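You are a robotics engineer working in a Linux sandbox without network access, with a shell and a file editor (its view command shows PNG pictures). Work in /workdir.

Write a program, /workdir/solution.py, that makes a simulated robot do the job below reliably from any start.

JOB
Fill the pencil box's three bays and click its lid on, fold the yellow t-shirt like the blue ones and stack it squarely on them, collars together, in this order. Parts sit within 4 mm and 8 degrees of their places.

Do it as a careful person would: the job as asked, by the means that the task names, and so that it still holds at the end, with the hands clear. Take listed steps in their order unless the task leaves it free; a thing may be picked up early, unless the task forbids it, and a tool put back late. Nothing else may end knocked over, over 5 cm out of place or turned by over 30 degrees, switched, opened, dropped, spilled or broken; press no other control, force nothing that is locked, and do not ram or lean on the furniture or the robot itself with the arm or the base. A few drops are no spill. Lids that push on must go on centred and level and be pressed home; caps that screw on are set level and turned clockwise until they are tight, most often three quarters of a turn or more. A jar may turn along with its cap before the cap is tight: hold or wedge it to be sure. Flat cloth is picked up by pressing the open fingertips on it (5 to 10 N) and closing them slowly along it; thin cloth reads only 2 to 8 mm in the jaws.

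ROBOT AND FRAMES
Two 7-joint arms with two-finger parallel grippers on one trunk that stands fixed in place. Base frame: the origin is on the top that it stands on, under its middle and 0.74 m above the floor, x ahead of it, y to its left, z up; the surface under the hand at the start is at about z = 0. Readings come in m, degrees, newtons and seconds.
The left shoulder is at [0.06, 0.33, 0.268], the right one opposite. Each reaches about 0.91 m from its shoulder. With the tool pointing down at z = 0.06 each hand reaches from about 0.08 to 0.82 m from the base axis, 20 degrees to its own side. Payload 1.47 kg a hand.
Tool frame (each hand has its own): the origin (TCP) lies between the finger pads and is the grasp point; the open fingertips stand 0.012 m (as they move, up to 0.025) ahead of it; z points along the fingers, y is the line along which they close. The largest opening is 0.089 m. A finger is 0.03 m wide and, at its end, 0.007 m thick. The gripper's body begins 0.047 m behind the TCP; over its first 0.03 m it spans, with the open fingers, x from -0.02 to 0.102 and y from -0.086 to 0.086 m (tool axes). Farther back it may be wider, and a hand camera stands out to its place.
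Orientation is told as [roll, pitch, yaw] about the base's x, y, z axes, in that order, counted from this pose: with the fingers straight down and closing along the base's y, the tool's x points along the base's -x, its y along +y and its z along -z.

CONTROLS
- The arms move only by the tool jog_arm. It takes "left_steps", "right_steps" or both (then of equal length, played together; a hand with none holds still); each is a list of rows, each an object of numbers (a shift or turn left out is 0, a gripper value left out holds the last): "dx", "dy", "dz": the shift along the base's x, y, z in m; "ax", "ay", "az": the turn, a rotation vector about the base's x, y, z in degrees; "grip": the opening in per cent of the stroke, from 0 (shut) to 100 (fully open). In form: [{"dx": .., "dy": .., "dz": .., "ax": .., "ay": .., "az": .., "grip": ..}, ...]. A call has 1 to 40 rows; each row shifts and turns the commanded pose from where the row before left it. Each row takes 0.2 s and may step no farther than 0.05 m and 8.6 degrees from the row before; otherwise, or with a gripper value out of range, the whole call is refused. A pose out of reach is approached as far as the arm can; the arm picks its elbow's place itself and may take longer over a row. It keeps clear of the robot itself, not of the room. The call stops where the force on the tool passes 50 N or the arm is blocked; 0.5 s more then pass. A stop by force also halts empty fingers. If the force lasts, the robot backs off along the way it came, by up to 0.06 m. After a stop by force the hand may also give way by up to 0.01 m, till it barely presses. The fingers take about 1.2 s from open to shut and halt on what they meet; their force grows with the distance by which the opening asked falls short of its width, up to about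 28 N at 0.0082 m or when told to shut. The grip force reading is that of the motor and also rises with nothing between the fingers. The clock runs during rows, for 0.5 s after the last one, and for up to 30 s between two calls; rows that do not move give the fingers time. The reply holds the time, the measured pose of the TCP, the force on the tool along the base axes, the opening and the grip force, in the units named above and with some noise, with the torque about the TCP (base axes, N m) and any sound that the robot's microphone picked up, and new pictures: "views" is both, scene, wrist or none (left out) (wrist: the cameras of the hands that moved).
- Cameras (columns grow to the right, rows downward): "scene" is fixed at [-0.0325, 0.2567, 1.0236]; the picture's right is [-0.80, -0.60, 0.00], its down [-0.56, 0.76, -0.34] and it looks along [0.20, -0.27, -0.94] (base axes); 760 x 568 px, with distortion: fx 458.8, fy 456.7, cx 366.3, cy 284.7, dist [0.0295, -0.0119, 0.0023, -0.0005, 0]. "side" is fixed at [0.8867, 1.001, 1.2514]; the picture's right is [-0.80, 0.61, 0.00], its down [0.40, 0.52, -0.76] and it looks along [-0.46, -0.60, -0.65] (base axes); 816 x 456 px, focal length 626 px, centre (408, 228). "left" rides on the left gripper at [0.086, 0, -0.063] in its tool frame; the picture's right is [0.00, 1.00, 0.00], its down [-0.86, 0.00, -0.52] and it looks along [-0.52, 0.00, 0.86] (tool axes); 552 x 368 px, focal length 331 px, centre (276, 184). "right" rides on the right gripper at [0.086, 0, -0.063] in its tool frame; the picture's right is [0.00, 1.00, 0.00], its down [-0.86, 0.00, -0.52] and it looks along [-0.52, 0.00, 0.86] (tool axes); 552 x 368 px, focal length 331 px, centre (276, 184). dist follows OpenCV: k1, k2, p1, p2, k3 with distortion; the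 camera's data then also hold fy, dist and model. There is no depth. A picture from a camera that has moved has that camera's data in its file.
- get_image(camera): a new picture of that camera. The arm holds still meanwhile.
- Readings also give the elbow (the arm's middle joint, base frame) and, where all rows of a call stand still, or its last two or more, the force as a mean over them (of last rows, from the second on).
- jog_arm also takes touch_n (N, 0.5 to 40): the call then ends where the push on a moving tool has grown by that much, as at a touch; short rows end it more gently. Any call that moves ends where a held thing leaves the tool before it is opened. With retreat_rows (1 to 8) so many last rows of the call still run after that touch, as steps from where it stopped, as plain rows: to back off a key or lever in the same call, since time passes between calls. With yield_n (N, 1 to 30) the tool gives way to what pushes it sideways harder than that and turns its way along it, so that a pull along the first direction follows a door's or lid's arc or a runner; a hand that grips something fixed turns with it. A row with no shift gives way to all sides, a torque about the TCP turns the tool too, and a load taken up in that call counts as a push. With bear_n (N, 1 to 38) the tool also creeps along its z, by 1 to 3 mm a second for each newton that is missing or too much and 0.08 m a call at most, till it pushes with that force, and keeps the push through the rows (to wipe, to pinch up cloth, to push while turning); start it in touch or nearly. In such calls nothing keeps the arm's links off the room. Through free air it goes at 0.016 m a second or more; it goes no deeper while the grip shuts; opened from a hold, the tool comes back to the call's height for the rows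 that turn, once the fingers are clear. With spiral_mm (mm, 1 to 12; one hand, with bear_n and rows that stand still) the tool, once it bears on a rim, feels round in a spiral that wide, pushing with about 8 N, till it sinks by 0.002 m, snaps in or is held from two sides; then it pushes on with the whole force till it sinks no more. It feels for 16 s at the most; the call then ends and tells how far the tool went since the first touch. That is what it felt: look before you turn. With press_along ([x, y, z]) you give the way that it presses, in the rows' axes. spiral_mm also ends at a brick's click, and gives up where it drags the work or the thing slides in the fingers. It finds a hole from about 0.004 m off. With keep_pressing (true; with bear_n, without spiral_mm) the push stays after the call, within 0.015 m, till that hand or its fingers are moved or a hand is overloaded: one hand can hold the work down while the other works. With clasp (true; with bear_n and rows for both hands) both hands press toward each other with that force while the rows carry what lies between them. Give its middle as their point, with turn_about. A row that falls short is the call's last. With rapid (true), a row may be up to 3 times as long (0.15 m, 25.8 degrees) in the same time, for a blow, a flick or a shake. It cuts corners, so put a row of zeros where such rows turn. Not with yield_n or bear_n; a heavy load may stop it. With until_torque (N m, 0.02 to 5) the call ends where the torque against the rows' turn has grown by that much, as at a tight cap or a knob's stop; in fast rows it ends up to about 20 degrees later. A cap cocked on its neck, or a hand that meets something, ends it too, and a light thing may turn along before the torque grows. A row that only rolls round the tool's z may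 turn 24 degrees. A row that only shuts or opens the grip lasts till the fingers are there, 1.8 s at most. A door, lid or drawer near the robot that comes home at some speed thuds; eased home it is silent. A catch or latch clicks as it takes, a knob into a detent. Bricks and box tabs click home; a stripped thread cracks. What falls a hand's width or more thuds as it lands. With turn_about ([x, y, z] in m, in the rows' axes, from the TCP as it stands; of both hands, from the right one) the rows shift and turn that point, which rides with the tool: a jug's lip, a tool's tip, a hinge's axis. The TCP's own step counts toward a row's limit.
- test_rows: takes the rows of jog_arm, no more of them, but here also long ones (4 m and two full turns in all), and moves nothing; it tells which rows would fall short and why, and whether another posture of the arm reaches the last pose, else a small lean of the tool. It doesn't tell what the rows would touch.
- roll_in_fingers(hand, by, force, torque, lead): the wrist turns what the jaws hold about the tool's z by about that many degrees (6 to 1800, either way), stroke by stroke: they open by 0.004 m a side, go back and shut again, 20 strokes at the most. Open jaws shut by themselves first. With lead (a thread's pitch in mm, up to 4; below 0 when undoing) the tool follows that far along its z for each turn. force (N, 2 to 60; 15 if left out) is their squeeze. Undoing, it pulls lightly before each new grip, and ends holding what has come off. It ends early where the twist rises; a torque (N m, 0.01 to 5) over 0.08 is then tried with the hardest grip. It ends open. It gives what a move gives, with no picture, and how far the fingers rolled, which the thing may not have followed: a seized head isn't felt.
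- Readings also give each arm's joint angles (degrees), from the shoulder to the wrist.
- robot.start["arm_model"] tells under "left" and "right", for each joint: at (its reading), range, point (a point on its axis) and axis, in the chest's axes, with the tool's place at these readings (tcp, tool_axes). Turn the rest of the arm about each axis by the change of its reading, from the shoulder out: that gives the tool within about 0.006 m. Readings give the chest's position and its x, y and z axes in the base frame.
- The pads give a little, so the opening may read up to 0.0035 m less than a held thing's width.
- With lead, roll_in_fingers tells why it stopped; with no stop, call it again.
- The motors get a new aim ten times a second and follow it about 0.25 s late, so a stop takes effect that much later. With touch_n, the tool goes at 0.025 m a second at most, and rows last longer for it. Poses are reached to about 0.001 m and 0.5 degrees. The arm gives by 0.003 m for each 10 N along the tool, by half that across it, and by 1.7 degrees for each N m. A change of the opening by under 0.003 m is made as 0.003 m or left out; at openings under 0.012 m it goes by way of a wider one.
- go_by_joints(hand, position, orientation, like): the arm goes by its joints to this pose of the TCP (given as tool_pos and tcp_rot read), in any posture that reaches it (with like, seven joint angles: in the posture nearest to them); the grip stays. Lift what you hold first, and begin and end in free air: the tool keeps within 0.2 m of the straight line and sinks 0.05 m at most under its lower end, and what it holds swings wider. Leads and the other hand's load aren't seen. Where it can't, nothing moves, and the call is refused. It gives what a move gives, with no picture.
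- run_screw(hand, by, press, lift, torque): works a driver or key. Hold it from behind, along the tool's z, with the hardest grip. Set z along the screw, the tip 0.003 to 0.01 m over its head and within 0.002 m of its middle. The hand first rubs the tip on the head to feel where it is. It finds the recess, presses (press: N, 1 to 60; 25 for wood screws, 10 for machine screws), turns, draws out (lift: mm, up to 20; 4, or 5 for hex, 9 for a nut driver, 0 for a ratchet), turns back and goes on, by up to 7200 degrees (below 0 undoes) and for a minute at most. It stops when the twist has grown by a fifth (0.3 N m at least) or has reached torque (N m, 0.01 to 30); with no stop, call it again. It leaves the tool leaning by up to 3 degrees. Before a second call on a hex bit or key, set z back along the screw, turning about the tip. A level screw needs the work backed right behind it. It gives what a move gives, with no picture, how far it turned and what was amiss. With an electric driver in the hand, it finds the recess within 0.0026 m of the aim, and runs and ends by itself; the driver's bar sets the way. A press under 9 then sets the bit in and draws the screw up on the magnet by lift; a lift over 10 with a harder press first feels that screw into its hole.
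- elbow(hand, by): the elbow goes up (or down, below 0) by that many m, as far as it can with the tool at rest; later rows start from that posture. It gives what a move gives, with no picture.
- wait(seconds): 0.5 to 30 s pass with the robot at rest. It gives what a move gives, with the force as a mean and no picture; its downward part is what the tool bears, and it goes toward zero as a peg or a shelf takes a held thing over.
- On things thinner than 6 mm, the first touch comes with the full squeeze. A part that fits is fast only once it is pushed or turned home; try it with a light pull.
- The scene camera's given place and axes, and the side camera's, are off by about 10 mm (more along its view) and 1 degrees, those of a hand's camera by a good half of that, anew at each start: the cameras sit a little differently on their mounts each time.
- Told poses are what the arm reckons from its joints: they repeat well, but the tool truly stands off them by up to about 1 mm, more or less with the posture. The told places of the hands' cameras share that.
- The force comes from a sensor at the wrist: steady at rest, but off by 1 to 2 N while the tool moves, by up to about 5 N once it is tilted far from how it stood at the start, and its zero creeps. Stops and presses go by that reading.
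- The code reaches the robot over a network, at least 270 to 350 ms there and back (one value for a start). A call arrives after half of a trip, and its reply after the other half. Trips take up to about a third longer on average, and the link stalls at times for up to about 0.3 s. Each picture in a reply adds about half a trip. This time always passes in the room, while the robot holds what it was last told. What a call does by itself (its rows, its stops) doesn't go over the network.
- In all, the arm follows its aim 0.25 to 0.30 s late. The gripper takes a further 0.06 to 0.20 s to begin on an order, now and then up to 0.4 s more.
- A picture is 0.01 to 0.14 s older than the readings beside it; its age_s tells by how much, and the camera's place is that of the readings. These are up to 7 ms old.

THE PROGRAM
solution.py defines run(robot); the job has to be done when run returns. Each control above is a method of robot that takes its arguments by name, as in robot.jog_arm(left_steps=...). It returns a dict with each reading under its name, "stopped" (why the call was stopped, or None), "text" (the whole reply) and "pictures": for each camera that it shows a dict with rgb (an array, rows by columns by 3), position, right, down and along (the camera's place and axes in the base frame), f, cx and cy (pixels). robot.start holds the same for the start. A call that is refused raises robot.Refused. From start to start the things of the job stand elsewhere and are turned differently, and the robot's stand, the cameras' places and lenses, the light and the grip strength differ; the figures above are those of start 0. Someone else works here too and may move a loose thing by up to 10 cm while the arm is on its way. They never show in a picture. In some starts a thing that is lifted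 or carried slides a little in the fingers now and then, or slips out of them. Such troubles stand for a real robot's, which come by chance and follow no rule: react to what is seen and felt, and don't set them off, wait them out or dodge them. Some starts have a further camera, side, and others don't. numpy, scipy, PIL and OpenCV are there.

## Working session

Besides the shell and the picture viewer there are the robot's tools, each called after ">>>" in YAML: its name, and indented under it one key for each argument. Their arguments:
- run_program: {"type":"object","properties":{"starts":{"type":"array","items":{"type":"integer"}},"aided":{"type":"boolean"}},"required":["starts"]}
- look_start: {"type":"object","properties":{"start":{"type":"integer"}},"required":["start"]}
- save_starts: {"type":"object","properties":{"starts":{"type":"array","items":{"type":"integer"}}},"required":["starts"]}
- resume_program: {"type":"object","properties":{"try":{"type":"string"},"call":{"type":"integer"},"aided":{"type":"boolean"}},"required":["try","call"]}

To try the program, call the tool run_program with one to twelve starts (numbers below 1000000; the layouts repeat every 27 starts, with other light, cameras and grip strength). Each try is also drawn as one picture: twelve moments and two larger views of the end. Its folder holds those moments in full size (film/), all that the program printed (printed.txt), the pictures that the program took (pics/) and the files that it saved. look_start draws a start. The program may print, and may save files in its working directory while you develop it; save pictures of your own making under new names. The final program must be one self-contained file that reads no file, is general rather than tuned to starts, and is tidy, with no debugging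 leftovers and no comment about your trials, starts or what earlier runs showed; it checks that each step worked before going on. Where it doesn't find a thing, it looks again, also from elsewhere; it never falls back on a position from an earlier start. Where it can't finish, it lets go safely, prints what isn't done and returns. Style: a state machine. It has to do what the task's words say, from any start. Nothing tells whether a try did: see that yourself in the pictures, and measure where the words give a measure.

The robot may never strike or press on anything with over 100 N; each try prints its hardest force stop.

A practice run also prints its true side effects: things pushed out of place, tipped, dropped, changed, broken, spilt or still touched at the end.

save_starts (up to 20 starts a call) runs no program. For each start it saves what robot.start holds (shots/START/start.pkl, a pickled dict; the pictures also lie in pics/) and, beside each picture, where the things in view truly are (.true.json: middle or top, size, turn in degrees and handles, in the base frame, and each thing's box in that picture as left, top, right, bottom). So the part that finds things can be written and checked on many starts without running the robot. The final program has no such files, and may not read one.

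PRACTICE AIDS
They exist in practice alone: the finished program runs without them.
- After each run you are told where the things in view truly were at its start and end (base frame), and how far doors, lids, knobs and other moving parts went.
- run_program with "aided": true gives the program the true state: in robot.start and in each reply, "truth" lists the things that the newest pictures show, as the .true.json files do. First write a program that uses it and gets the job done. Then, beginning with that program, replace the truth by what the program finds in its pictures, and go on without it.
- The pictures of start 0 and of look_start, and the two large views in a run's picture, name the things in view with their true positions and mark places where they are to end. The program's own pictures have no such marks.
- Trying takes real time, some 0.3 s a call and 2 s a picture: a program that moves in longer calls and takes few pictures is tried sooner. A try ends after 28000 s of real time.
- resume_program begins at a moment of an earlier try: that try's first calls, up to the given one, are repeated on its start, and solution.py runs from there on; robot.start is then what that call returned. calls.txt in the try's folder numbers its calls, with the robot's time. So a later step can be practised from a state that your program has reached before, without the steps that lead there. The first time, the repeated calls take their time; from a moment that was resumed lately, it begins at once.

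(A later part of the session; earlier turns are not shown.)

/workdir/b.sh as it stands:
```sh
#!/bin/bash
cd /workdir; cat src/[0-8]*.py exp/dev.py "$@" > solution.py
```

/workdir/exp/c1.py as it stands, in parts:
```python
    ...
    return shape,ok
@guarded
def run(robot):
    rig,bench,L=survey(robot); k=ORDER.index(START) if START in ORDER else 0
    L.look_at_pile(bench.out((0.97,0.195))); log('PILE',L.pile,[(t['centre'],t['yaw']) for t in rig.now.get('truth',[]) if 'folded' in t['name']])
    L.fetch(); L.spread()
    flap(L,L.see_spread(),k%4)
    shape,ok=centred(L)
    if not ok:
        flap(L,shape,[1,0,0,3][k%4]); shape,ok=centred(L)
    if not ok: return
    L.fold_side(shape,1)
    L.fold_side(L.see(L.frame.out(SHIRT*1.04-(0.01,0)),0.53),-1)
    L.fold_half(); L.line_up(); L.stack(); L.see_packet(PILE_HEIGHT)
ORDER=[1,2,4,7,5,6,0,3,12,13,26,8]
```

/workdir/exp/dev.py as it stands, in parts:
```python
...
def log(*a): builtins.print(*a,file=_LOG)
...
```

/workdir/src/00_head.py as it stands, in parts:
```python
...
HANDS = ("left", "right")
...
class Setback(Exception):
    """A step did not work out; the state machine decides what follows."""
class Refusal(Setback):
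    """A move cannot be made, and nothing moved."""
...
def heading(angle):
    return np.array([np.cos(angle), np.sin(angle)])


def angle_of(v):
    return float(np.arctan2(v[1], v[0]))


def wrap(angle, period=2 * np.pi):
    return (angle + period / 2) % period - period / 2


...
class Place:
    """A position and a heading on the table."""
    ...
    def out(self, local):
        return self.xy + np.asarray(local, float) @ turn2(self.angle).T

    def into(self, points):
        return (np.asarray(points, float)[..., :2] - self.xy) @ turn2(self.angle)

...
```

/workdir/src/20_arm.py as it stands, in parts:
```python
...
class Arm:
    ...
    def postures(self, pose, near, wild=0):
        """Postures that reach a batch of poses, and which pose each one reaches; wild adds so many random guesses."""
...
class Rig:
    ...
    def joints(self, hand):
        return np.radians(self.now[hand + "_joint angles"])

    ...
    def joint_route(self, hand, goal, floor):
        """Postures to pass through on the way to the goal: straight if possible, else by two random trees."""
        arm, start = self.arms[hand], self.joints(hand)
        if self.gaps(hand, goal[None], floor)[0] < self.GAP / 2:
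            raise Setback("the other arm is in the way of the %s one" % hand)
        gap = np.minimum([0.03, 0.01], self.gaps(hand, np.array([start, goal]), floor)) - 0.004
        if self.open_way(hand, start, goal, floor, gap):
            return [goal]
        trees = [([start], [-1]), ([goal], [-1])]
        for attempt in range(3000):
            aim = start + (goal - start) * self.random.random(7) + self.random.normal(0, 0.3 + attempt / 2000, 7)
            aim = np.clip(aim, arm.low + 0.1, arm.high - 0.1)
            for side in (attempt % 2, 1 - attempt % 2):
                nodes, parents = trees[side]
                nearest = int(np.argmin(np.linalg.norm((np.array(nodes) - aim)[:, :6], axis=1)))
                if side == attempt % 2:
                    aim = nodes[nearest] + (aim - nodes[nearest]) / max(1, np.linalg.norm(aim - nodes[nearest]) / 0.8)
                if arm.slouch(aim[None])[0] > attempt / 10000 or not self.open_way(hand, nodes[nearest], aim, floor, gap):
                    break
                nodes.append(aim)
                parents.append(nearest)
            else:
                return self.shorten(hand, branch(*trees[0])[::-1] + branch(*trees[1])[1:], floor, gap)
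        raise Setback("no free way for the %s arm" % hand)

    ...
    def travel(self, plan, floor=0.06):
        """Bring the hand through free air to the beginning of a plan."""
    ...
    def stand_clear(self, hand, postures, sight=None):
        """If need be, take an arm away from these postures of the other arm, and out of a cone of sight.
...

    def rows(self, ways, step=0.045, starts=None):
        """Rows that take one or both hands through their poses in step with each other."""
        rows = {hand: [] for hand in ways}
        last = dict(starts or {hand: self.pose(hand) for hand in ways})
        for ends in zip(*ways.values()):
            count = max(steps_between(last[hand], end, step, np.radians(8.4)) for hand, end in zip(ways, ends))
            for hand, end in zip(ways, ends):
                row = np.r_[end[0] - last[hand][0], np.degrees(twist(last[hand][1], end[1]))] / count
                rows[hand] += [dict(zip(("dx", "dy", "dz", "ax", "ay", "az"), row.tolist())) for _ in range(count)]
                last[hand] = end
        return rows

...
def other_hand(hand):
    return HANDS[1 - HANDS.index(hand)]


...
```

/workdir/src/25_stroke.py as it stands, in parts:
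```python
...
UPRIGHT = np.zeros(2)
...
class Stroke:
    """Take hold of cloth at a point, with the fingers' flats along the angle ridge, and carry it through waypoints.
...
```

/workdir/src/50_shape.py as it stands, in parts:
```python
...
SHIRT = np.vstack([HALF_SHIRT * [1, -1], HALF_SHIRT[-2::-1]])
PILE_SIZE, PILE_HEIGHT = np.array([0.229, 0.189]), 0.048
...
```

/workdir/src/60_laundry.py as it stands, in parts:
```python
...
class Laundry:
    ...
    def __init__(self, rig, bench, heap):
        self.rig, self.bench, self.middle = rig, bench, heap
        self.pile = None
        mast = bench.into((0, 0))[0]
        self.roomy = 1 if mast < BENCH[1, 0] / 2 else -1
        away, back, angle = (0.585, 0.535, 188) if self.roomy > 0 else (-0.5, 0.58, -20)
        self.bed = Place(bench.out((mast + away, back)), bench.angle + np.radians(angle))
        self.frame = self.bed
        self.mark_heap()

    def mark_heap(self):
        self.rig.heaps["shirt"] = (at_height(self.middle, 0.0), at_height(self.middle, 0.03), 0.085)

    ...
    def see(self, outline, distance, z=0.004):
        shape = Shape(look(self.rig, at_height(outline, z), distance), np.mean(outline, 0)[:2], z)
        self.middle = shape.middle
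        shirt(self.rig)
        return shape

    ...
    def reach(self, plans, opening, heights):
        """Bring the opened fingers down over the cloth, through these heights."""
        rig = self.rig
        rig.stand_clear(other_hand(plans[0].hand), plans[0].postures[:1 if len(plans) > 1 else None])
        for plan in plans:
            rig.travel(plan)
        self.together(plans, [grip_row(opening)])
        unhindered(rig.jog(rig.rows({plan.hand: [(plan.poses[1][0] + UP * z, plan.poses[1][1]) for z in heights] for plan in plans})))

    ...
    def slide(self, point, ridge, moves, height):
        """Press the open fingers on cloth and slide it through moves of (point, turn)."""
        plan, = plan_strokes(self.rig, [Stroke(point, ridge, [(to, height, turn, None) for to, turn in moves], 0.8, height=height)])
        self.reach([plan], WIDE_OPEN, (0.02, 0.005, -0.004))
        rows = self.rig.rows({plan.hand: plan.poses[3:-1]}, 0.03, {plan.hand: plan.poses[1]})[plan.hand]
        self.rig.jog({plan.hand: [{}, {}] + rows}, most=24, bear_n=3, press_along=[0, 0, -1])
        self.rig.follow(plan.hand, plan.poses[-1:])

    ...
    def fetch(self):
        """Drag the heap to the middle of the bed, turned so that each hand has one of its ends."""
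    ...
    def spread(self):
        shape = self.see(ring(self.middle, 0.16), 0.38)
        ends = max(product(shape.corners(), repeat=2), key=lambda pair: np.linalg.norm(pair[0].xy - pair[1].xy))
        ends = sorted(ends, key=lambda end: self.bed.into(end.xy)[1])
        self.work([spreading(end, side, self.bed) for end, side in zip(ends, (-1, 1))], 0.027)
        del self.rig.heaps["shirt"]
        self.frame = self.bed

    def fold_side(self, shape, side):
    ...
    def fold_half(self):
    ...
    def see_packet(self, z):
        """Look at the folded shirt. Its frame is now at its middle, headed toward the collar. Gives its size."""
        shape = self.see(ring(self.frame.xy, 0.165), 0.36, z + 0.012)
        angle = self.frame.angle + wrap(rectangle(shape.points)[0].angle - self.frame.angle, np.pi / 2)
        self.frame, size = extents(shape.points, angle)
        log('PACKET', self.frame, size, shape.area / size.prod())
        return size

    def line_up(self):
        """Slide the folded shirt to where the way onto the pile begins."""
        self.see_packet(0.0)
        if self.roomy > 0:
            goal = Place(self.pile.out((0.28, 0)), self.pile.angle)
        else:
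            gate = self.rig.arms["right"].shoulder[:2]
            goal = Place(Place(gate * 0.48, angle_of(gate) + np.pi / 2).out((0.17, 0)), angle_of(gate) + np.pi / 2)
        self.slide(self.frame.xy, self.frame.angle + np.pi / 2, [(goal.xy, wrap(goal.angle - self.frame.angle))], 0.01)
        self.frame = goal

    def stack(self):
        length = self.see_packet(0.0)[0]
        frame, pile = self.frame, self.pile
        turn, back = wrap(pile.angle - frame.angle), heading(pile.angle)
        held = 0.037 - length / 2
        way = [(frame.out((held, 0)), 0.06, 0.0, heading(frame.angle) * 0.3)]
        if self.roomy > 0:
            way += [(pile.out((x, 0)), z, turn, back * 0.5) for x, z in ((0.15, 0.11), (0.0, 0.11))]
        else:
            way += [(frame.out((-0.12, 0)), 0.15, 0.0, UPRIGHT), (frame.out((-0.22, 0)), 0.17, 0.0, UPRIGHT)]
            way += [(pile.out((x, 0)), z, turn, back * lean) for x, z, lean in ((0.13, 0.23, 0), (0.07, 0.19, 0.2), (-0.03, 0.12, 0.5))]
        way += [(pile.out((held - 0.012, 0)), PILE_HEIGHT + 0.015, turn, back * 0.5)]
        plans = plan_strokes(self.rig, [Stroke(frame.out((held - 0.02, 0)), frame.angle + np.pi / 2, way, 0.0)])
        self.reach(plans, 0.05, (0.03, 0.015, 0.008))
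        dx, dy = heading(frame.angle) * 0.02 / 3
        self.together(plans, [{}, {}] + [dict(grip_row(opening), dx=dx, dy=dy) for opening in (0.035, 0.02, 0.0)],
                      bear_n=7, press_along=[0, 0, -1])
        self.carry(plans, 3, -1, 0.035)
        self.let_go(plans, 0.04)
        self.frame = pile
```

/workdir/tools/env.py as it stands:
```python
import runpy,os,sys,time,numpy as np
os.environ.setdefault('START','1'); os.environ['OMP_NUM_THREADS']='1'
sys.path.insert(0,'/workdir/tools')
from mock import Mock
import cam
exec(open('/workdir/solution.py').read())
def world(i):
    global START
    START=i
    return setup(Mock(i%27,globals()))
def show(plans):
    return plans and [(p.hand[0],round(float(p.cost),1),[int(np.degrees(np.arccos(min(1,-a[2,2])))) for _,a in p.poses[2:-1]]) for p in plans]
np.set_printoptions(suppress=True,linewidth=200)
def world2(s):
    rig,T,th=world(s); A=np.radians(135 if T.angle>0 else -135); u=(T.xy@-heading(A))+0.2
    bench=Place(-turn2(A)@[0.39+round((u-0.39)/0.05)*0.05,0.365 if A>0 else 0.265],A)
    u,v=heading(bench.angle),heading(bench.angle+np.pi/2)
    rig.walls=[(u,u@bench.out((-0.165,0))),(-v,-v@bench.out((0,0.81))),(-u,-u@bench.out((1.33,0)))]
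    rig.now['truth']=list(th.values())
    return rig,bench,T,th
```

View /workdir/runs/016_start12/pics/000_side.png

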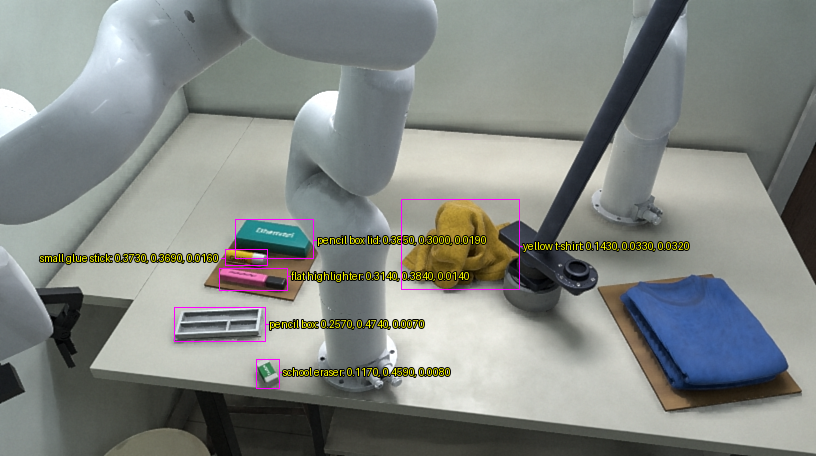

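View /workdir/runs/016_start12/pics/000_scene.png

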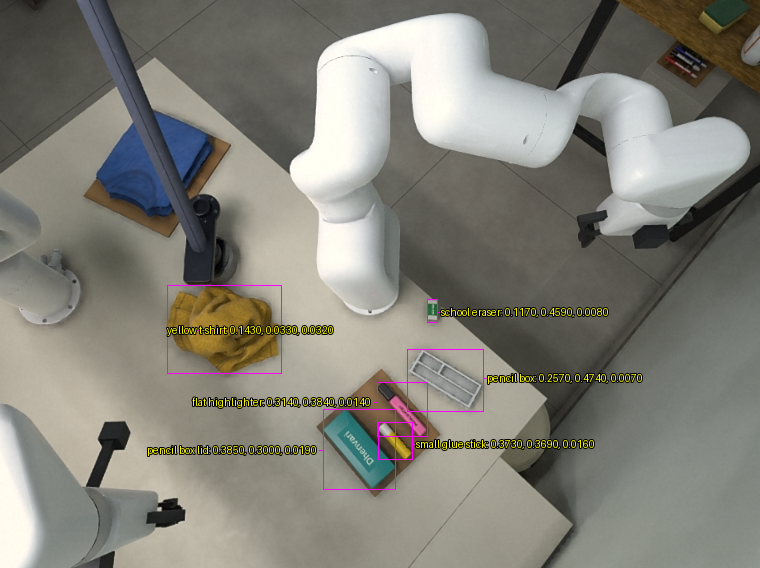

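```bash
cd /workdir; python3 - <<'E'
import re
p='src/60_laundry.py'; s=open(p).read()
s=s.replace('''        rig.stand_clear(other_hand(plans[0].hand), plans[0].postures[:1 if len(plans) > 1 else None])
        for plan in plans:
            rig.travel(plan)
''','''        rig.take_up(plans)
''')
open(p,'w').write(s)
p='src/20_arm.py'; s=open(p).read()
s=s.replace('''    def rows(self, ways,''','''    def take_up(self, plans):
        """Bring one or both hands to the beginning of their plans; the hand that has to go nearer to the mast goes first."""
        if len(plans) == 1:
            self.stand_clear(other_hand(plans[0].hand), plans[0].postures)
            return self.travel(plans[0])
        first, second = sorted(plans, key=lambda plan: np.linalg.norm(plan.poses[0][0]))
        for last_try in (False, True):
            try:
                way = np.linspace(self.joints(first.hand), first.postures[0], 6)
                self.stand_clear(second.hand, way[2:] if last_try else way[-1:])
                self.travel(first)
                return self.travel(second)
            except Refusal:
                if last_try:
                    raise
                first, second = second, first

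    def rows(self, ways,''')
s=s.replace('raise Setback("the other arm is in the way','raise Refusal("the other arm is in the way').replace('raise Setback("no free way','raise Refusal("no free way')
open(p,'w').write(s)
E
./b.sh exp/c1.py; python3 tools/mock2.py 1 2 5 0 2>&1 | grep -v '^  #' | grep -v '    shirt' | cut -c1-220
```

```text
===== 1
PILE (-0.2899, 0.5303, -135.0 deg) []
PLANS [('l', 0.7, [12, 6, 3])]
PLANS [('r', 1.8, [0, 17, 62, 46, 17, 8]), ('l', 0.2, [0, 0, 0, 0, 0, 17])]
FLAP 0 (-0.5345, 0.2907, -36.8 deg) [ 0.00115507 -0.00251506] 0.18503597060546992 fold 0.3218167264865563
PLANS [('r', 0.2, [23, 22, 23, 27, 33]), ('l', 0.8, [23, 22, 17, 17, 17])]
COLLAR [array([0.43579911, 0.05128544]), array([ 0.43450256, -0.05251036])] area 0.147816 cuffs [array([0.32166671, 0.25242294]), array([ 0.31943893, -0.25217223])]
SIDE 1 [0.01777896 0.13605099] [0.3161414  0.23149146]
PLANS [('r', 3.8, [23, 15, 16, 16, 0]), ('l', 0.3, [0, 4, 12, 22, 31])]
SIDE -1 [ 0.01982558 -0.13701402] [ 0.31627025 -0.23129136]
PLANS [('l', 1.3, [12, 7, 12, 22, 31]), ('r', 2.7, [35, 8, 14, 0, 17])]
HALF {(1, 1): array([0.41471317, 0.08818485]), (1, -1): array([ 0.415481  , -0.09091752]), (-1, 1): array([0.00221437, 0.0891802 ]), (-1, -1): array([ 0.00178004, -0.09081928])}
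PLANS [('l', 0.8, [11, 16, 20, 34, 36]), ('r', 2.1, [35, 32, 32, 17, 32])]
PACKET (-0.4465, 0.2209, 143.0 deg) [0.21977381 0.18116968] 1.0002737166040037
PLANS [('l', 0.1, [0, 0])]
PACKET (-0.4887, 0.3316, -134.5 deg) [0.22165021 0.18130923] 1.0000565329314213
PLANS [('l', 0.2, [0, 8, 18, 23, 26])]
PACKET (-0.2907, 0.5296, -134.5 deg) [0.22165021 0.18130923] 1.000056532931422
cpu 16.60646343231201
===== 2
PILE (-0.2546, 0.4950, -135.0 deg) []
PLANS [('l', 0.9, [23, 12, 6])]
PLANS [('r', 1.8, [0, 17, 61, 46, 17, 8]), ('l', 0.2, [0, 0, 0, 0, 0, 17])]
FLAP 1 (-0.5345, 0.2907, -36.8 deg) [ 0.00115507 -0.00251506] 0.18503597060546992 fold 0.3218167264865563
PLANS [('r', 0.2, [0, 15]), ('l', 0.6, [12, 0])]
COLLAR [array([0.43579911, 0.05128544]), array([ 0.43450256, -0.05251036])] area 0.147816 cuffs [array([0.32166671, 0.25242294]), array([ 0.31943893, -0.25217223])]
SIDE 1 [0.01777896 0.13605099] [0.31609071 0.23150378]
PLANS [('r', 3.8, [23, 15, 16, 16, 0]), ('l', 0.3, [0, 4, 12, 22, 22])]
SIDE -1 [ 0.01982558 -0.13701402] [ 0.31627025 -0.23129136]
PLANS [('l', 1.4, [12, 7, 12, 22, 31]), ('r', 2.7, [35, 8, 14, 0, 17])]
HALF {(1, 1): array([0.41471317, 0.08818485]), (1, -1): array([ 0.415481  , -0.09091752]), (-1, 1): array([0.00221437, 0.0891802 ]), (-1, -1): array([ 0.00178004, -0.09081928])}
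PLANS [('l', 0.8, [11, 16, 20, 34, 36]), ('r', 2.1, [35, 32, 32, 17, 32])]
PACKET (-0.4465, 0.2209, 143.0 deg) [0.21977381 0.18116968] 1.0002737166040037
PLANS [('l', 0.1, [0, 0])]
PACKET (-0.4533, 0.2962, -134.5 deg) [0.22165021 0.18130923] 1.0000565329314222
PLANS [('l', 0.2, [0, 8, 18, 23, 26])]
PACKET (-0.2553, 0.4942, -134.5 deg) [0.22165021 0.18130923] 1.0000565329314222
cpu 15.473230838775635
===== 5
PILE (-0.2546, 0.4950, -135.0 deg) []
PLANS [('l', 0.6, [11, 5, 3])]
PLANS [('r', 1.8, [0, 17, 62, 46, 17, 8]), ('l', 0.2, [0, 0, 0, 0, 0, 17])]
FLAP 0 (-0.5345, 0.2907, -36.8 deg) [ 0.00115507 -0.00251506] 0.18503597060546992 fold 0.3218167264865563
PLANS [('r', 0.2, [23, 22, 23, 27, 33]), ('l', 0.8, [23, 22, 17, 17, 17])]
COLLAR [array([0.43579911, 0.05128544]), array([ 0.43450256, -0.05251036])] area 0.147816 cuffs [array([0.32166671, 0.25242294]), array([ 0.31943893, -0.25217223])]
SIDE 1 [0.01777896 0.13605099] [0.31609071 0.23150378]
PLANS [('r', 3.8, [23, 15, 16, 16, 0]), ('l', 0.3, [0, 4, 12, 22, 31])]
SIDE -1 [ 0.01982558 -0.13701402] [ 0.31627025 -0.23129136]
PLANS [('l', 1.3, [12, 7, 12, 22, 31]), ('r', 2.7, [35, 8, 14, 0, 17])]
HALF {(1, 1): array([0.41471317, 0.08818485]), (1, -1): array([ 0.415481  , -0.09091752]), (-1, 1): array([0.00221437, 0.0891802 ]), (-1, -1): array([ 0.00178004, -0.09081928])}
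PLANS [('l', 0.8, [11, 16, 20, 34, 36]), ('r', 2.1, [35, 32, 32, 17, 32])]
PACKET (-0.4465, 0.2209, 143.0 deg) [0.21977381 0.18116968] 1.0002737166040037
PLANS [('l', 0.1, [0, 0])]
PACKET (-0.4533, 0.2962, -134.5 deg) [0.22165021 0.18130923] 1.0000565329314222
PLANS [('l', 0.2, [0, 8, 18, 23, 26])]
PACKET (-0.2553, 0.4942, -134.5 deg) [0.22165021 0.18130923] 1.0000565329314222
cpu 16.430121183395386
===== 0
PILE (-0.2192, 0.4596, -135.0 deg) []
PLANS [('l', 1.2, [12, 18, 8])]
PLANS [('r', 1.9, [0, 18, 61, 46, 23, 17]), ('l', 0.2, [0, 0, 0, 0, 0, 17])]
FLAP 2 (-0.5345, 0.2907, -36.8 deg) [ 0.00115507 -0.00251506] 0.18503597060546992 fold 0.3218167264865563
PLANS [('l', 0.6, [12, 0]), ('r', 1.5, [23, 29])]
COLLAR [array([0.43579911, 0.05128544]), array([ 0.43450256, -0.05251036])] area 0.147816 cuffs [array([0.32166671, 0.25242294]), array([ 0.31943893, -0.25217223])]
SIDE 1 [0.01777896 0.13605099] [0.31616759 0.23148515]
PLANS [('r', 3.7, [23, 15, 16, 16, 0]), ('l', 0.3, [0, 4, 12, 22, 31])]
SIDE -1 [ 0.01982558 -0.13701402] [ 0.31627025 -0.23129136]
PLANS [('l', 1.3, [12, 7, 12, 22, 31]), ('r', 3.7, [23, 14, 14, 17, 32])]
HALF {(1, 1): array([0.41471317, 0.08818485]), (1, -1): array([ 0.415481  , -0.09091752]), (-1, 1): array([0.00221437, 0.0891802 ]), (-1, -1): array([ 0.00178004, -0.09081928])}
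PLANS [('l', 0.8, [11, 16, 20, 34, 36]), ('r', 2.1, [35, 32, 32, 17, 32])]
PACKET (-0.4465, 0.2209, 143.0 deg) [0.21977381 0.18116968] 1.0002737166040034
PLANS [('l', 0.1, [0, 0])]
PACKET (-0.4179, 0.2609, -134.5 deg) [0.22165021 0.18130923] 1.0000565329314222
PLANS [('l', 0.4, [0, 17, 21, 28, 17])]
PACKET (-0.2200, 0.4589, -134.5 deg) [0.22165021 0.18130923] 1.0000565329314217
cpu 17.667391777038574
```

```bash
cd /workdir; cat > /tmp/b1.py <<'E'
exec(open('/workdir/tools/env.py').read())
for s in (12,26):
    rig,bench,T,th=world2(s)
    pile=Place(bench.out((0.97,0.195)),bench.angle+np.pi/2)
    gate=rig.arms['right'].shoulder[:2]
    for share in (0.46,):
      G=Place(gate*share,angle_of(gate)+np.pi/2)
      print(s,'gate',bench.into(G.xy),np.degrees(wrap(G.angle-bench.angle)),'pile in gate',G.into(pile.xy),np.degrees(wrap(pile.angle-G.angle)))
      turn=wrap(pile.angle-G.angle); held=0.037-0.109
      for x0 in (0.17,0.24):
       for z in (0.08,0.11,0.14,0.17):
        F=Place(G.out((x0,0)),G.angle); back=heading(pile.angle); fb=heading(G.angle)
        way=[(F.out((held,0)),0.06,0,fb*0.3),(G.out((0.02,0)),z,0,fb*0.3),((G.out((-0.1,0))+pile.out((0.17,0)))/2,max(z,.11),turn*0.5,fb*0.3),(pile.out((0.1,-0.015)),max(z,.11),turn,back*0.4),(pile.out((0.0,0)),0.11,turn,back*0.5),(pile.out((held-0.012,0)),0.063,turn,back*0.5)]
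        res=[]
        for h in HANDS:
            n=len(way); p=None
            while n and not p:
                p=Stroke(F.out((held-0.02,0)),F.angle+np.pi/2,way[:n],0.0).plan(rig,h,width=24,wild=10); n-=1
            res.append((n+1,show([p]) if p else None))
        print(s,x0,z,res)
E
python3 /tmp/b1.py
```

```text
12 gate [0.77782266 0.3917899 ] 145.2910907132852 pile in gate [-0.27003406  0.05234503] -55.29109071328519
12 0.17 0.08 [(2, [('l', 1.6, [0, 8, 33])]), (3, [('r', 4.6, [12, 12, 33, 46])])]
12 0.17 0.11 [(3, [('l', 5.6, [0, 18, 47, 61])]), (3, [('r', 4.5, [12, 12, 33, 46])])]
12 0.17 0.14 [(4, [('l', 5.2, [0, 8, 47, 61, 61])]), (2, [('r', 2.1, [12, 12, 33])])]
12 0.17 0.17 [(4, [('l', 5.4, [0, 8, 47, 61, 61])]), (2, [('r', 2.1, [12, 12, 33])])]
12 0.24 0.08 [(6, [('l', 7.4, [0, 8, 17, 46, 17, 17, 32])]), (6, [('r', 1.3, [12, 12, 17, 17, 18, 23, 25])])]
12 0.24 0.11 [(6, [('l', 4.8, [0, 8, 17, 17, 17, 17, 32])]), (6, [('r', 0.7, [12, 12, 12, 10, 16, 22, 25])])]
12 0.24 0.14 [(6, [('l', 5.2, [0, 8, 17, 17, 17, 17, 32])]), (6, [('r', 0.5, [12, 12, 12, 10, 16, 22, 25])])]
12 0.24 0.17 [(6, [('l', 5.7, [0, 8, 17, 11, 17, 17, 32])]), (6, [('r', 0.5, [12, 12, 10, 13, 16, 22, 25])])]
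26 gate [0.87775761 0.39185496] 145.32471377302085 pile in gate [-0.18785485  0.10941246] -55.32471377302084
26 0.17 0.08 [(4, [('l', 5.5, [0, 18, 33, 61, 46])]), (6, [('r', 6.0, [12, 0, 33, 17, 17, 17, 17])])]
26 0.17 0.11 [(5, [('l', 6.2, [0, 18, 47, 46, 17, 32])]), (6, [('r', 5.9, [12, 0, 33, 17, 17, 17, 32])])]
26 0.17 0.14 [(6, [('l', 9.4, [0, 18, 62, 46, 17, 32, 32])]), (6, [('r', 6.4, [12, 0, 33, 17, 17, 17, 32])])]
26 0.17 0.17 [(5, [('l', 5.5, [0, 18, 61, 46, 17, 32])]), (2, [('r', 2.1, [12, 12, 33])])]
26 0.24 0.08 [(4, [('l', 4.8, [0, 33, 33, 46, 46])]), (6, [('r', 1.2, [12, 12, 17, 17, 22, 25, 27])])]
26 0.24 0.11 [(6, [('l', 7.8, [0, 8, 17, 17, 17, 32, 32])]), (6, [('r', 1.1, [12, 12, 12, 10, 32, 28, 27])])]
26 0.24 0.14 [(6, [('l', 8.5, [0, 8, 17, 17, 17, 32, 32])]), (6, [('r', 0.9, [12, 12, 12, 11, 32, 28, 27])])]
26 0.24 0.17 [(5, [('l', 5.9, [0, 8, 33, 61, 32, 46])]), (6, [('r', 0.9, [12, 12, 12, 11, 32, 28, 27])])]
```

```bash
cd /workdir; python3 - <<'E'
p='src/60_laundry.py'; s=open(p).read()
s=s.replace('''        if self.roomy > 0:
            goal = Place(self.pile.out((0.28, 0)), self.pile.angle)
        else:
            gate = self.rig.arms["right"].shoulder[:2]
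            goal = Place(Place(gate * 0.48, angle_of(gate) + np.pi / 2).out((0.17, 0)), angle_of(gate) + np.pi / 2)
''','''        lane, distance = (self.pile, 0.28) if self.roomy > 0 else (self.gate, 0.24)
        goal = Place(lane.out((distance, 0)), lane.angle)
''')
s=s.replace('''            way += [(frame.out((-0.12, 0)), 0.15, 0.0, UPRIGHT), (frame.out((-0.22, 0)), 0.17, 0.0, UPRIGHT)]
            way += [(pile.out((x, 0)), z, turn, back * lean) for x, z, lean in ((0.13, 0.23, 0), (0.07, 0.19, 0.2), (-0.03, 0.12, 0.5))]
''','''            bend = (self.gate.out((-0.1, 0)) + pile.out((0.17, 0))) / 2
            way += [(self.gate.out((0.02, 0)), 0.1, 0.0, heading(frame.angle) * 0.3), (bend, 0.12, turn / 2, heading(frame.angle) * 0.3)]
            way += [(pile.out((0.1, -0.015)), 0.12, turn, back * 0.4), (pile.out((0, 0)), 0.11, turn, back * 0.5)]
''')
s=s.replace('''        self.frame = self.bed
        self.mark_heap()
''','''        column = rig.arms["right"].shoulder[:2]
        self.gate = Place(column * 0.46, angle_of(column) + np.pi / 2)
        self.frame = self.bed
        self.mark_heap()
''',1)
s+='''
    def square_up(self):
        self.slide(self.frame.xy, self.frame.angle + np.pi / 2, [(self.pile.xy, wrap(self.pile.angle - self.frame.angle))], PILE_HEIGHT + 0.008)
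'''
open(p,'w').write(s)
p='exp/c1.py'; s=open(p).read()
s=s.replace("L.stack(); L.see_packet(PILE_HEIGHT)","L.stack()\n    for k in (0,1):\n        L.see_packet(PILE_HEIGHT); log('ONPILE',L.pile.into(L.frame.xy),np.degrees(wrap(L.frame.angle-L.pile.angle)))\n        if k==0: L.square_up()")
open(p,'w').write(s)
E
./b.sh exp/c1.py; python3 tools/mock2.py 12 13 26 3 2>&1 | grep -v '^  #' | grep -v '    shirt' | cut -c1-220
```

```text
===== 12
PILE (-0.2475, -0.1485, -45.0 deg) []
PLANS [('l', 1.0, [12, 6, 3])]
PLANS [('l', 0.2, [0, 0, 0, 0, 0, 17]), ('r', 1.7, [0, 0, 46, 32, 16, 8])]
FLAP 0 (0.5740, 0.1294, -154.8 deg) [0.00270252 0.00028956] 0.21572129599057402 fold 0.3210644136844222
PLANS [('r', 0.6, [23, 22, 23, 27, 33]), ('l', 0.9, [12, 17, 17, 17, 17])]
FALLS SHORT [ 0.24084496 -0.10577386  0.03638295]
FALLS SHORT [ 0.24086039 -0.11103699  0.07275775]
COLLAR [array([0.43660165, 0.05222188]), array([ 0.43569694, -0.05180543])] area 0.14800275000000002 cuffs [array([0.32184706, 0.25216283]), array([ 0.32099979, -0.25312499])]
SIDE 1 [0.0180748  0.13567999] [0.316329   0.23074396]
PLANS [('r', 0.3, [0, 4, 12, 22, 31]), ('l', 1.0, [12, 17, 32, 30, 30])]
SIDE -1 [ 0.02005357 -0.13519249] [ 0.31771166 -0.23143757]
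PLANS [('l', 0.2, [0, 4, 12, 22, 31]), ('r', 0.3, [12, 7, 20, 26, 26])]
HALF {(1, 1): array([0.41611644, 0.09027871]), (1, -1): array([ 0.41558509, -0.09023228]), (-1, 1): array([0.00279987, 0.08946362]), (-1, -1): array([ 0.00290821, -0.08969061])}
PLANS [('l', 3.7, [12, 17, 32, 46, 28]), ('r', 0.4, [23, 22, 23, 27, 17])]
PACKET (0.4702, 0.0798, 25.3 deg) [0.22066389 0.18044394] 1.000189366274972
PLANS [('r', 0.1, [0, 0])]
PACKET (0.2630, -0.1097, 10.2 deg) [0.22115336 0.18119919] 1.0001045997832323
PLANS [('r', 0.8, [12, 12, 12, 10, 16, 22, 25])]
PACKET (-0.2482, -0.1492, -45.0 deg) [0.22070303 0.18213356] 0.9998027527127358
ONPILE [ 1.95438067e-17 -1.06066017e-03] 0.0
PLANS [('r', 0.1, [0, 0])]
PACKET (-0.2490, -0.1500, -45.0 deg) [0.22070303 0.18213356] 0.9998027527127356
ONPILE [ 1.95677814e-17 -2.12132034e-03] 0.0
cpu 16.029914379119873
===== 13
PILE (-0.2475, -0.1485, -45.0 deg) []
PLANS [('l', 0.3, [0, 0, 0])]
PLANS [('l', 0.2, [0, 0, 0, 0, 0, 17]), ('r', 1.8, [0, 0, 46, 32, 16, 8])]
FLAP 1 (0.5740, 0.1294, -154.8 deg) [0.00270252 0.00028956] 0.21572129599057402 fold 0.3210644136844222
PLANS [('r', 0.1, [0, 0]), ('l', 0.2, [23, 0])]
COLLAR [array([0.43660165, 0.05222188]), array([ 0.43569694, -0.05180543])] area 0.14800275000000002 cuffs [array([0.32184706, 0.25216283]), array([ 0.32099979, -0.25312499])]
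SIDE 1 [0.0180748  0.13567999] [0.316329   0.23074396]
PLANS [('r', 0.2, [0, 4, 12, 22, 31]), ('l', 1.0, [12, 17, 32, 30, 30])]
SIDE -1 [ 0.02005357 -0.13519249] [ 0.31771166 -0.23143757]
PLANS [('l', 0.2, [0, 4, 12, 22, 31]), ('r', 0.3, [12, 7, 20, 26, 26])]
HALF {(1, 1): array([0.41611644, 0.09027871]), (1, -1): array([ 0.41558509, -0.09023228]), (-1, 1): array([0.00279987, 0.08946362]), (-1, -1): array([ 0.00290821, -0.08969061])}
PLANS [('r', 0.4, [12, 16, 20, 26, 17]), ('l', 2.0, [36, 28, 28, 29, 46])]
PACKET (0.4702, 0.0798, 25.3 deg) [0.22066389 0.18044394] 1.000189366274972
PLANS [('l', 0.0, [0, 0])]
PACKET (0.2630, -0.1095, 10.2 deg) [0.22115336 0.18119919] 1.0001045997832327
PLANS [('r', 0.8, [12, 12, 12, 10, 16, 22, 25])]
PACKET (-0.2482, -0.1492, -45.0 deg) [0.22070303 0.18213356] 0.9998027527127358
ONPILE [ 1.95438067e-17 -1.06066017e-03] 0.0
PLANS [('r', 0.1, [0, 0])]
PACKET (-0.2490, -0.1500, -45.0 deg) [0.22070303 0.18213356] 0.9998027527127356
ONPILE [ 1.95677814e-17 -2.12132034e-03] 0.0
cpu 17.39615821838379
===== 26
PILE (-0.1768, -0.0778, -45.0 deg) []
PLANS [('r', 0.1, [0, 0, 0])]
PLANS [('l', 0.2, [0, 0, 0, 0, 0, 17]), ('r', 1.7, [0, 0, 46, 32, 16, 8])]
FLAP 2 (0.5740, 0.1294, -154.8 deg) [0.00270252 0.00028956] 0.21572129599057402 fold 0.3210644136844222
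PLANS [('l', 0.2, [23, 0]), ('r', 0.2, [0, 0])]
COLLAR [array([0.43660165, 0.05222188]), array([ 0.43569694, -0.05180543])] area 0.14800275000000002 cuffs [array([0.32184706, 0.25216283]), array([ 0.32099979, -0.25312499])]
SIDE 1 [0.0180748  0.13567999] [0.316329   0.23074396]
PLANS [('r', 0.2, [0, 4, 12, 22, 31]), ('l', 1.0, [12, 17, 32, 30, 30])]
SIDE -1 [ 0.02005357 -0.13519249] [ 0.31771166 -0.23143757]
PLANS [('l', 0.2, [0, 4, 12, 22, 31]), ('r', 0.3, [12, 7, 20, 26, 26])]
HALF {(1, 1): array([0.41611644, 0.09027871]), (1, -1): array([ 0.41558509, -0.09023228]), (-1, 1): array([0.00279987, 0.08946362]), (-1, -1): array([ 0.00290821, -0.08969061])}
PLANS [('l', 3.7, [12, 17, 32, 46, 28]), ('r', 0.4, [23, 22, 23, 27, 17])]
PACKET (0.4702, 0.0798, 25.3 deg) [0.22066389 0.18044394] 1.0001893662749717
PLANS [('r', 0.1, [0, 0])]
PACKET (0.2630, -0.1095, 10.2 deg) [0.22115336 0.18119919] 1.0001045997832327
PLANS [('r', 1.3, [12, 12, 12, 10, 32, 30, 29])]
PACKET (-0.1775, -0.0785, -45.0 deg) [0.22070303 0.18213356] 0.9998027527127358
ONPILE [-9.89542692e-18 -1.06066017e-03] 0.0
PLANS [('r', 0.2, [0, 0])]
PACKET (-0.1783, -0.0793, -45.0 deg) [0.22070303 0.18213356] 0.9998027527127356
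ONPILE [-9.87145216e-18 -2.12132034e-03] 0.0
cpu 13.485110998153687
===== 3
PILE (-0.2192, 0.4596, -135.0 deg) []
PLANS [('l', 1.3, [12, 18, 8])]
PLANS [('r', 1.8, [0, 17, 61, 46, 17, 8]), ('l', 0.2, [0, 0, 0, 0, 0, 17])]
FLAP 3 (-0.5345, 0.2907, -36.8 deg) [ 0.00115507 -0.00251506] 0.18503597060546992 fold 0.3218167264865563
PLANS [('l', 0.6, [0, 3, 10, 10, 0])]
COLLAR [array([0.43579911, 0.05128544]), array([ 0.43450256, -0.05251036])] area 0.147816 cuffs [array([0.32166671, 0.25242294]), array([ 0.31943893, -0.25217223])]
SIDE 1 [0.01777896 0.13605099] [0.31616759 0.23148515]
PLANS [('r', 3.8, [23, 15, 16, 16, 0]), ('l', 0.3, [0, 4, 12, 22, 31])]
SIDE -1 [ 0.01982558 -0.13701402] [ 0.31627025 -0.23129136]
PLANS [('l', 1.3, [12, 7, 12, 22, 31]), ('r', 2.7, [35, 8, 14, 0, 17])]
HALF {(1, 1): array([0.41471317, 0.08818485]), (1, -1): array([ 0.415481  , -0.09091752]), (-1, 1): array([0.00221437, 0.0891802 ]), (-1, -1): array([ 0.00178004, -0.09081928])}
PLANS [('l', 0.8, [11, 16, 20, 34, 36]), ('r', 2.1, [35, 32, 32, 17, 32])]
PACKET (-0.4465, 0.2209, 143.0 deg) [0.21977381 0.18116968] 1.0002737166040034
PLANS [('l', 0.1, [0, 0])]
PACKET (-0.4179, 0.2609, -134.5 deg) [0.22165021 0.18130923] 1.0000565329314222
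PLANS [('l', 0.4, [0, 17, 21, 28, 17])]
PACKET (-0.2200, 0.4589, -134.5 deg) [0.22165021 0.18130923] 1.0000565329314217
ONPILE [1.06066017e-03 3.94428197e-17] 0.49999999999999434
PLANS [('l', 0.1, [0, 0])]
PACKET (-0.2207, 0.4581, -134.5 deg) [0.22166446 0.18130908] 1.0002170190684319
ONPILE [ 2.12132034e-03 -3.88671022e-17] 0.49999999999999434
cpu 14.1043062210083
```

```bash
cd /workdir; python3 - <<'E'
p='exp/c1.py'; s=open(p).read()
s=s.replace('''@guarded
def run''','''def tr(f):
    try: return f()
    except Setback as e:
        log('SETBACK',e); return f()
@guarded
def run''')
s=s.replace("L.fetch(); L.spread()","tr(L.fetch); tr(L.spread)")
s=s.replace("L.fold_side(L.see(L.frame.out(SHIRT*1.04-(0.01,0)),0.53),-1)","tr(lambda:L.fold_side(L.see(L.frame.out(SHIRT*1.04-(0.01,0)),0.53),-1))")
s=s.replace("L.fold_half(); L.line_up(); L.stack()","tr(L.fold_half); tr(L.line_up); tr(L.stack)")
open(p,'w').write(s)
E
./b.sh exp/c1.py
```

```text
(no output)
```

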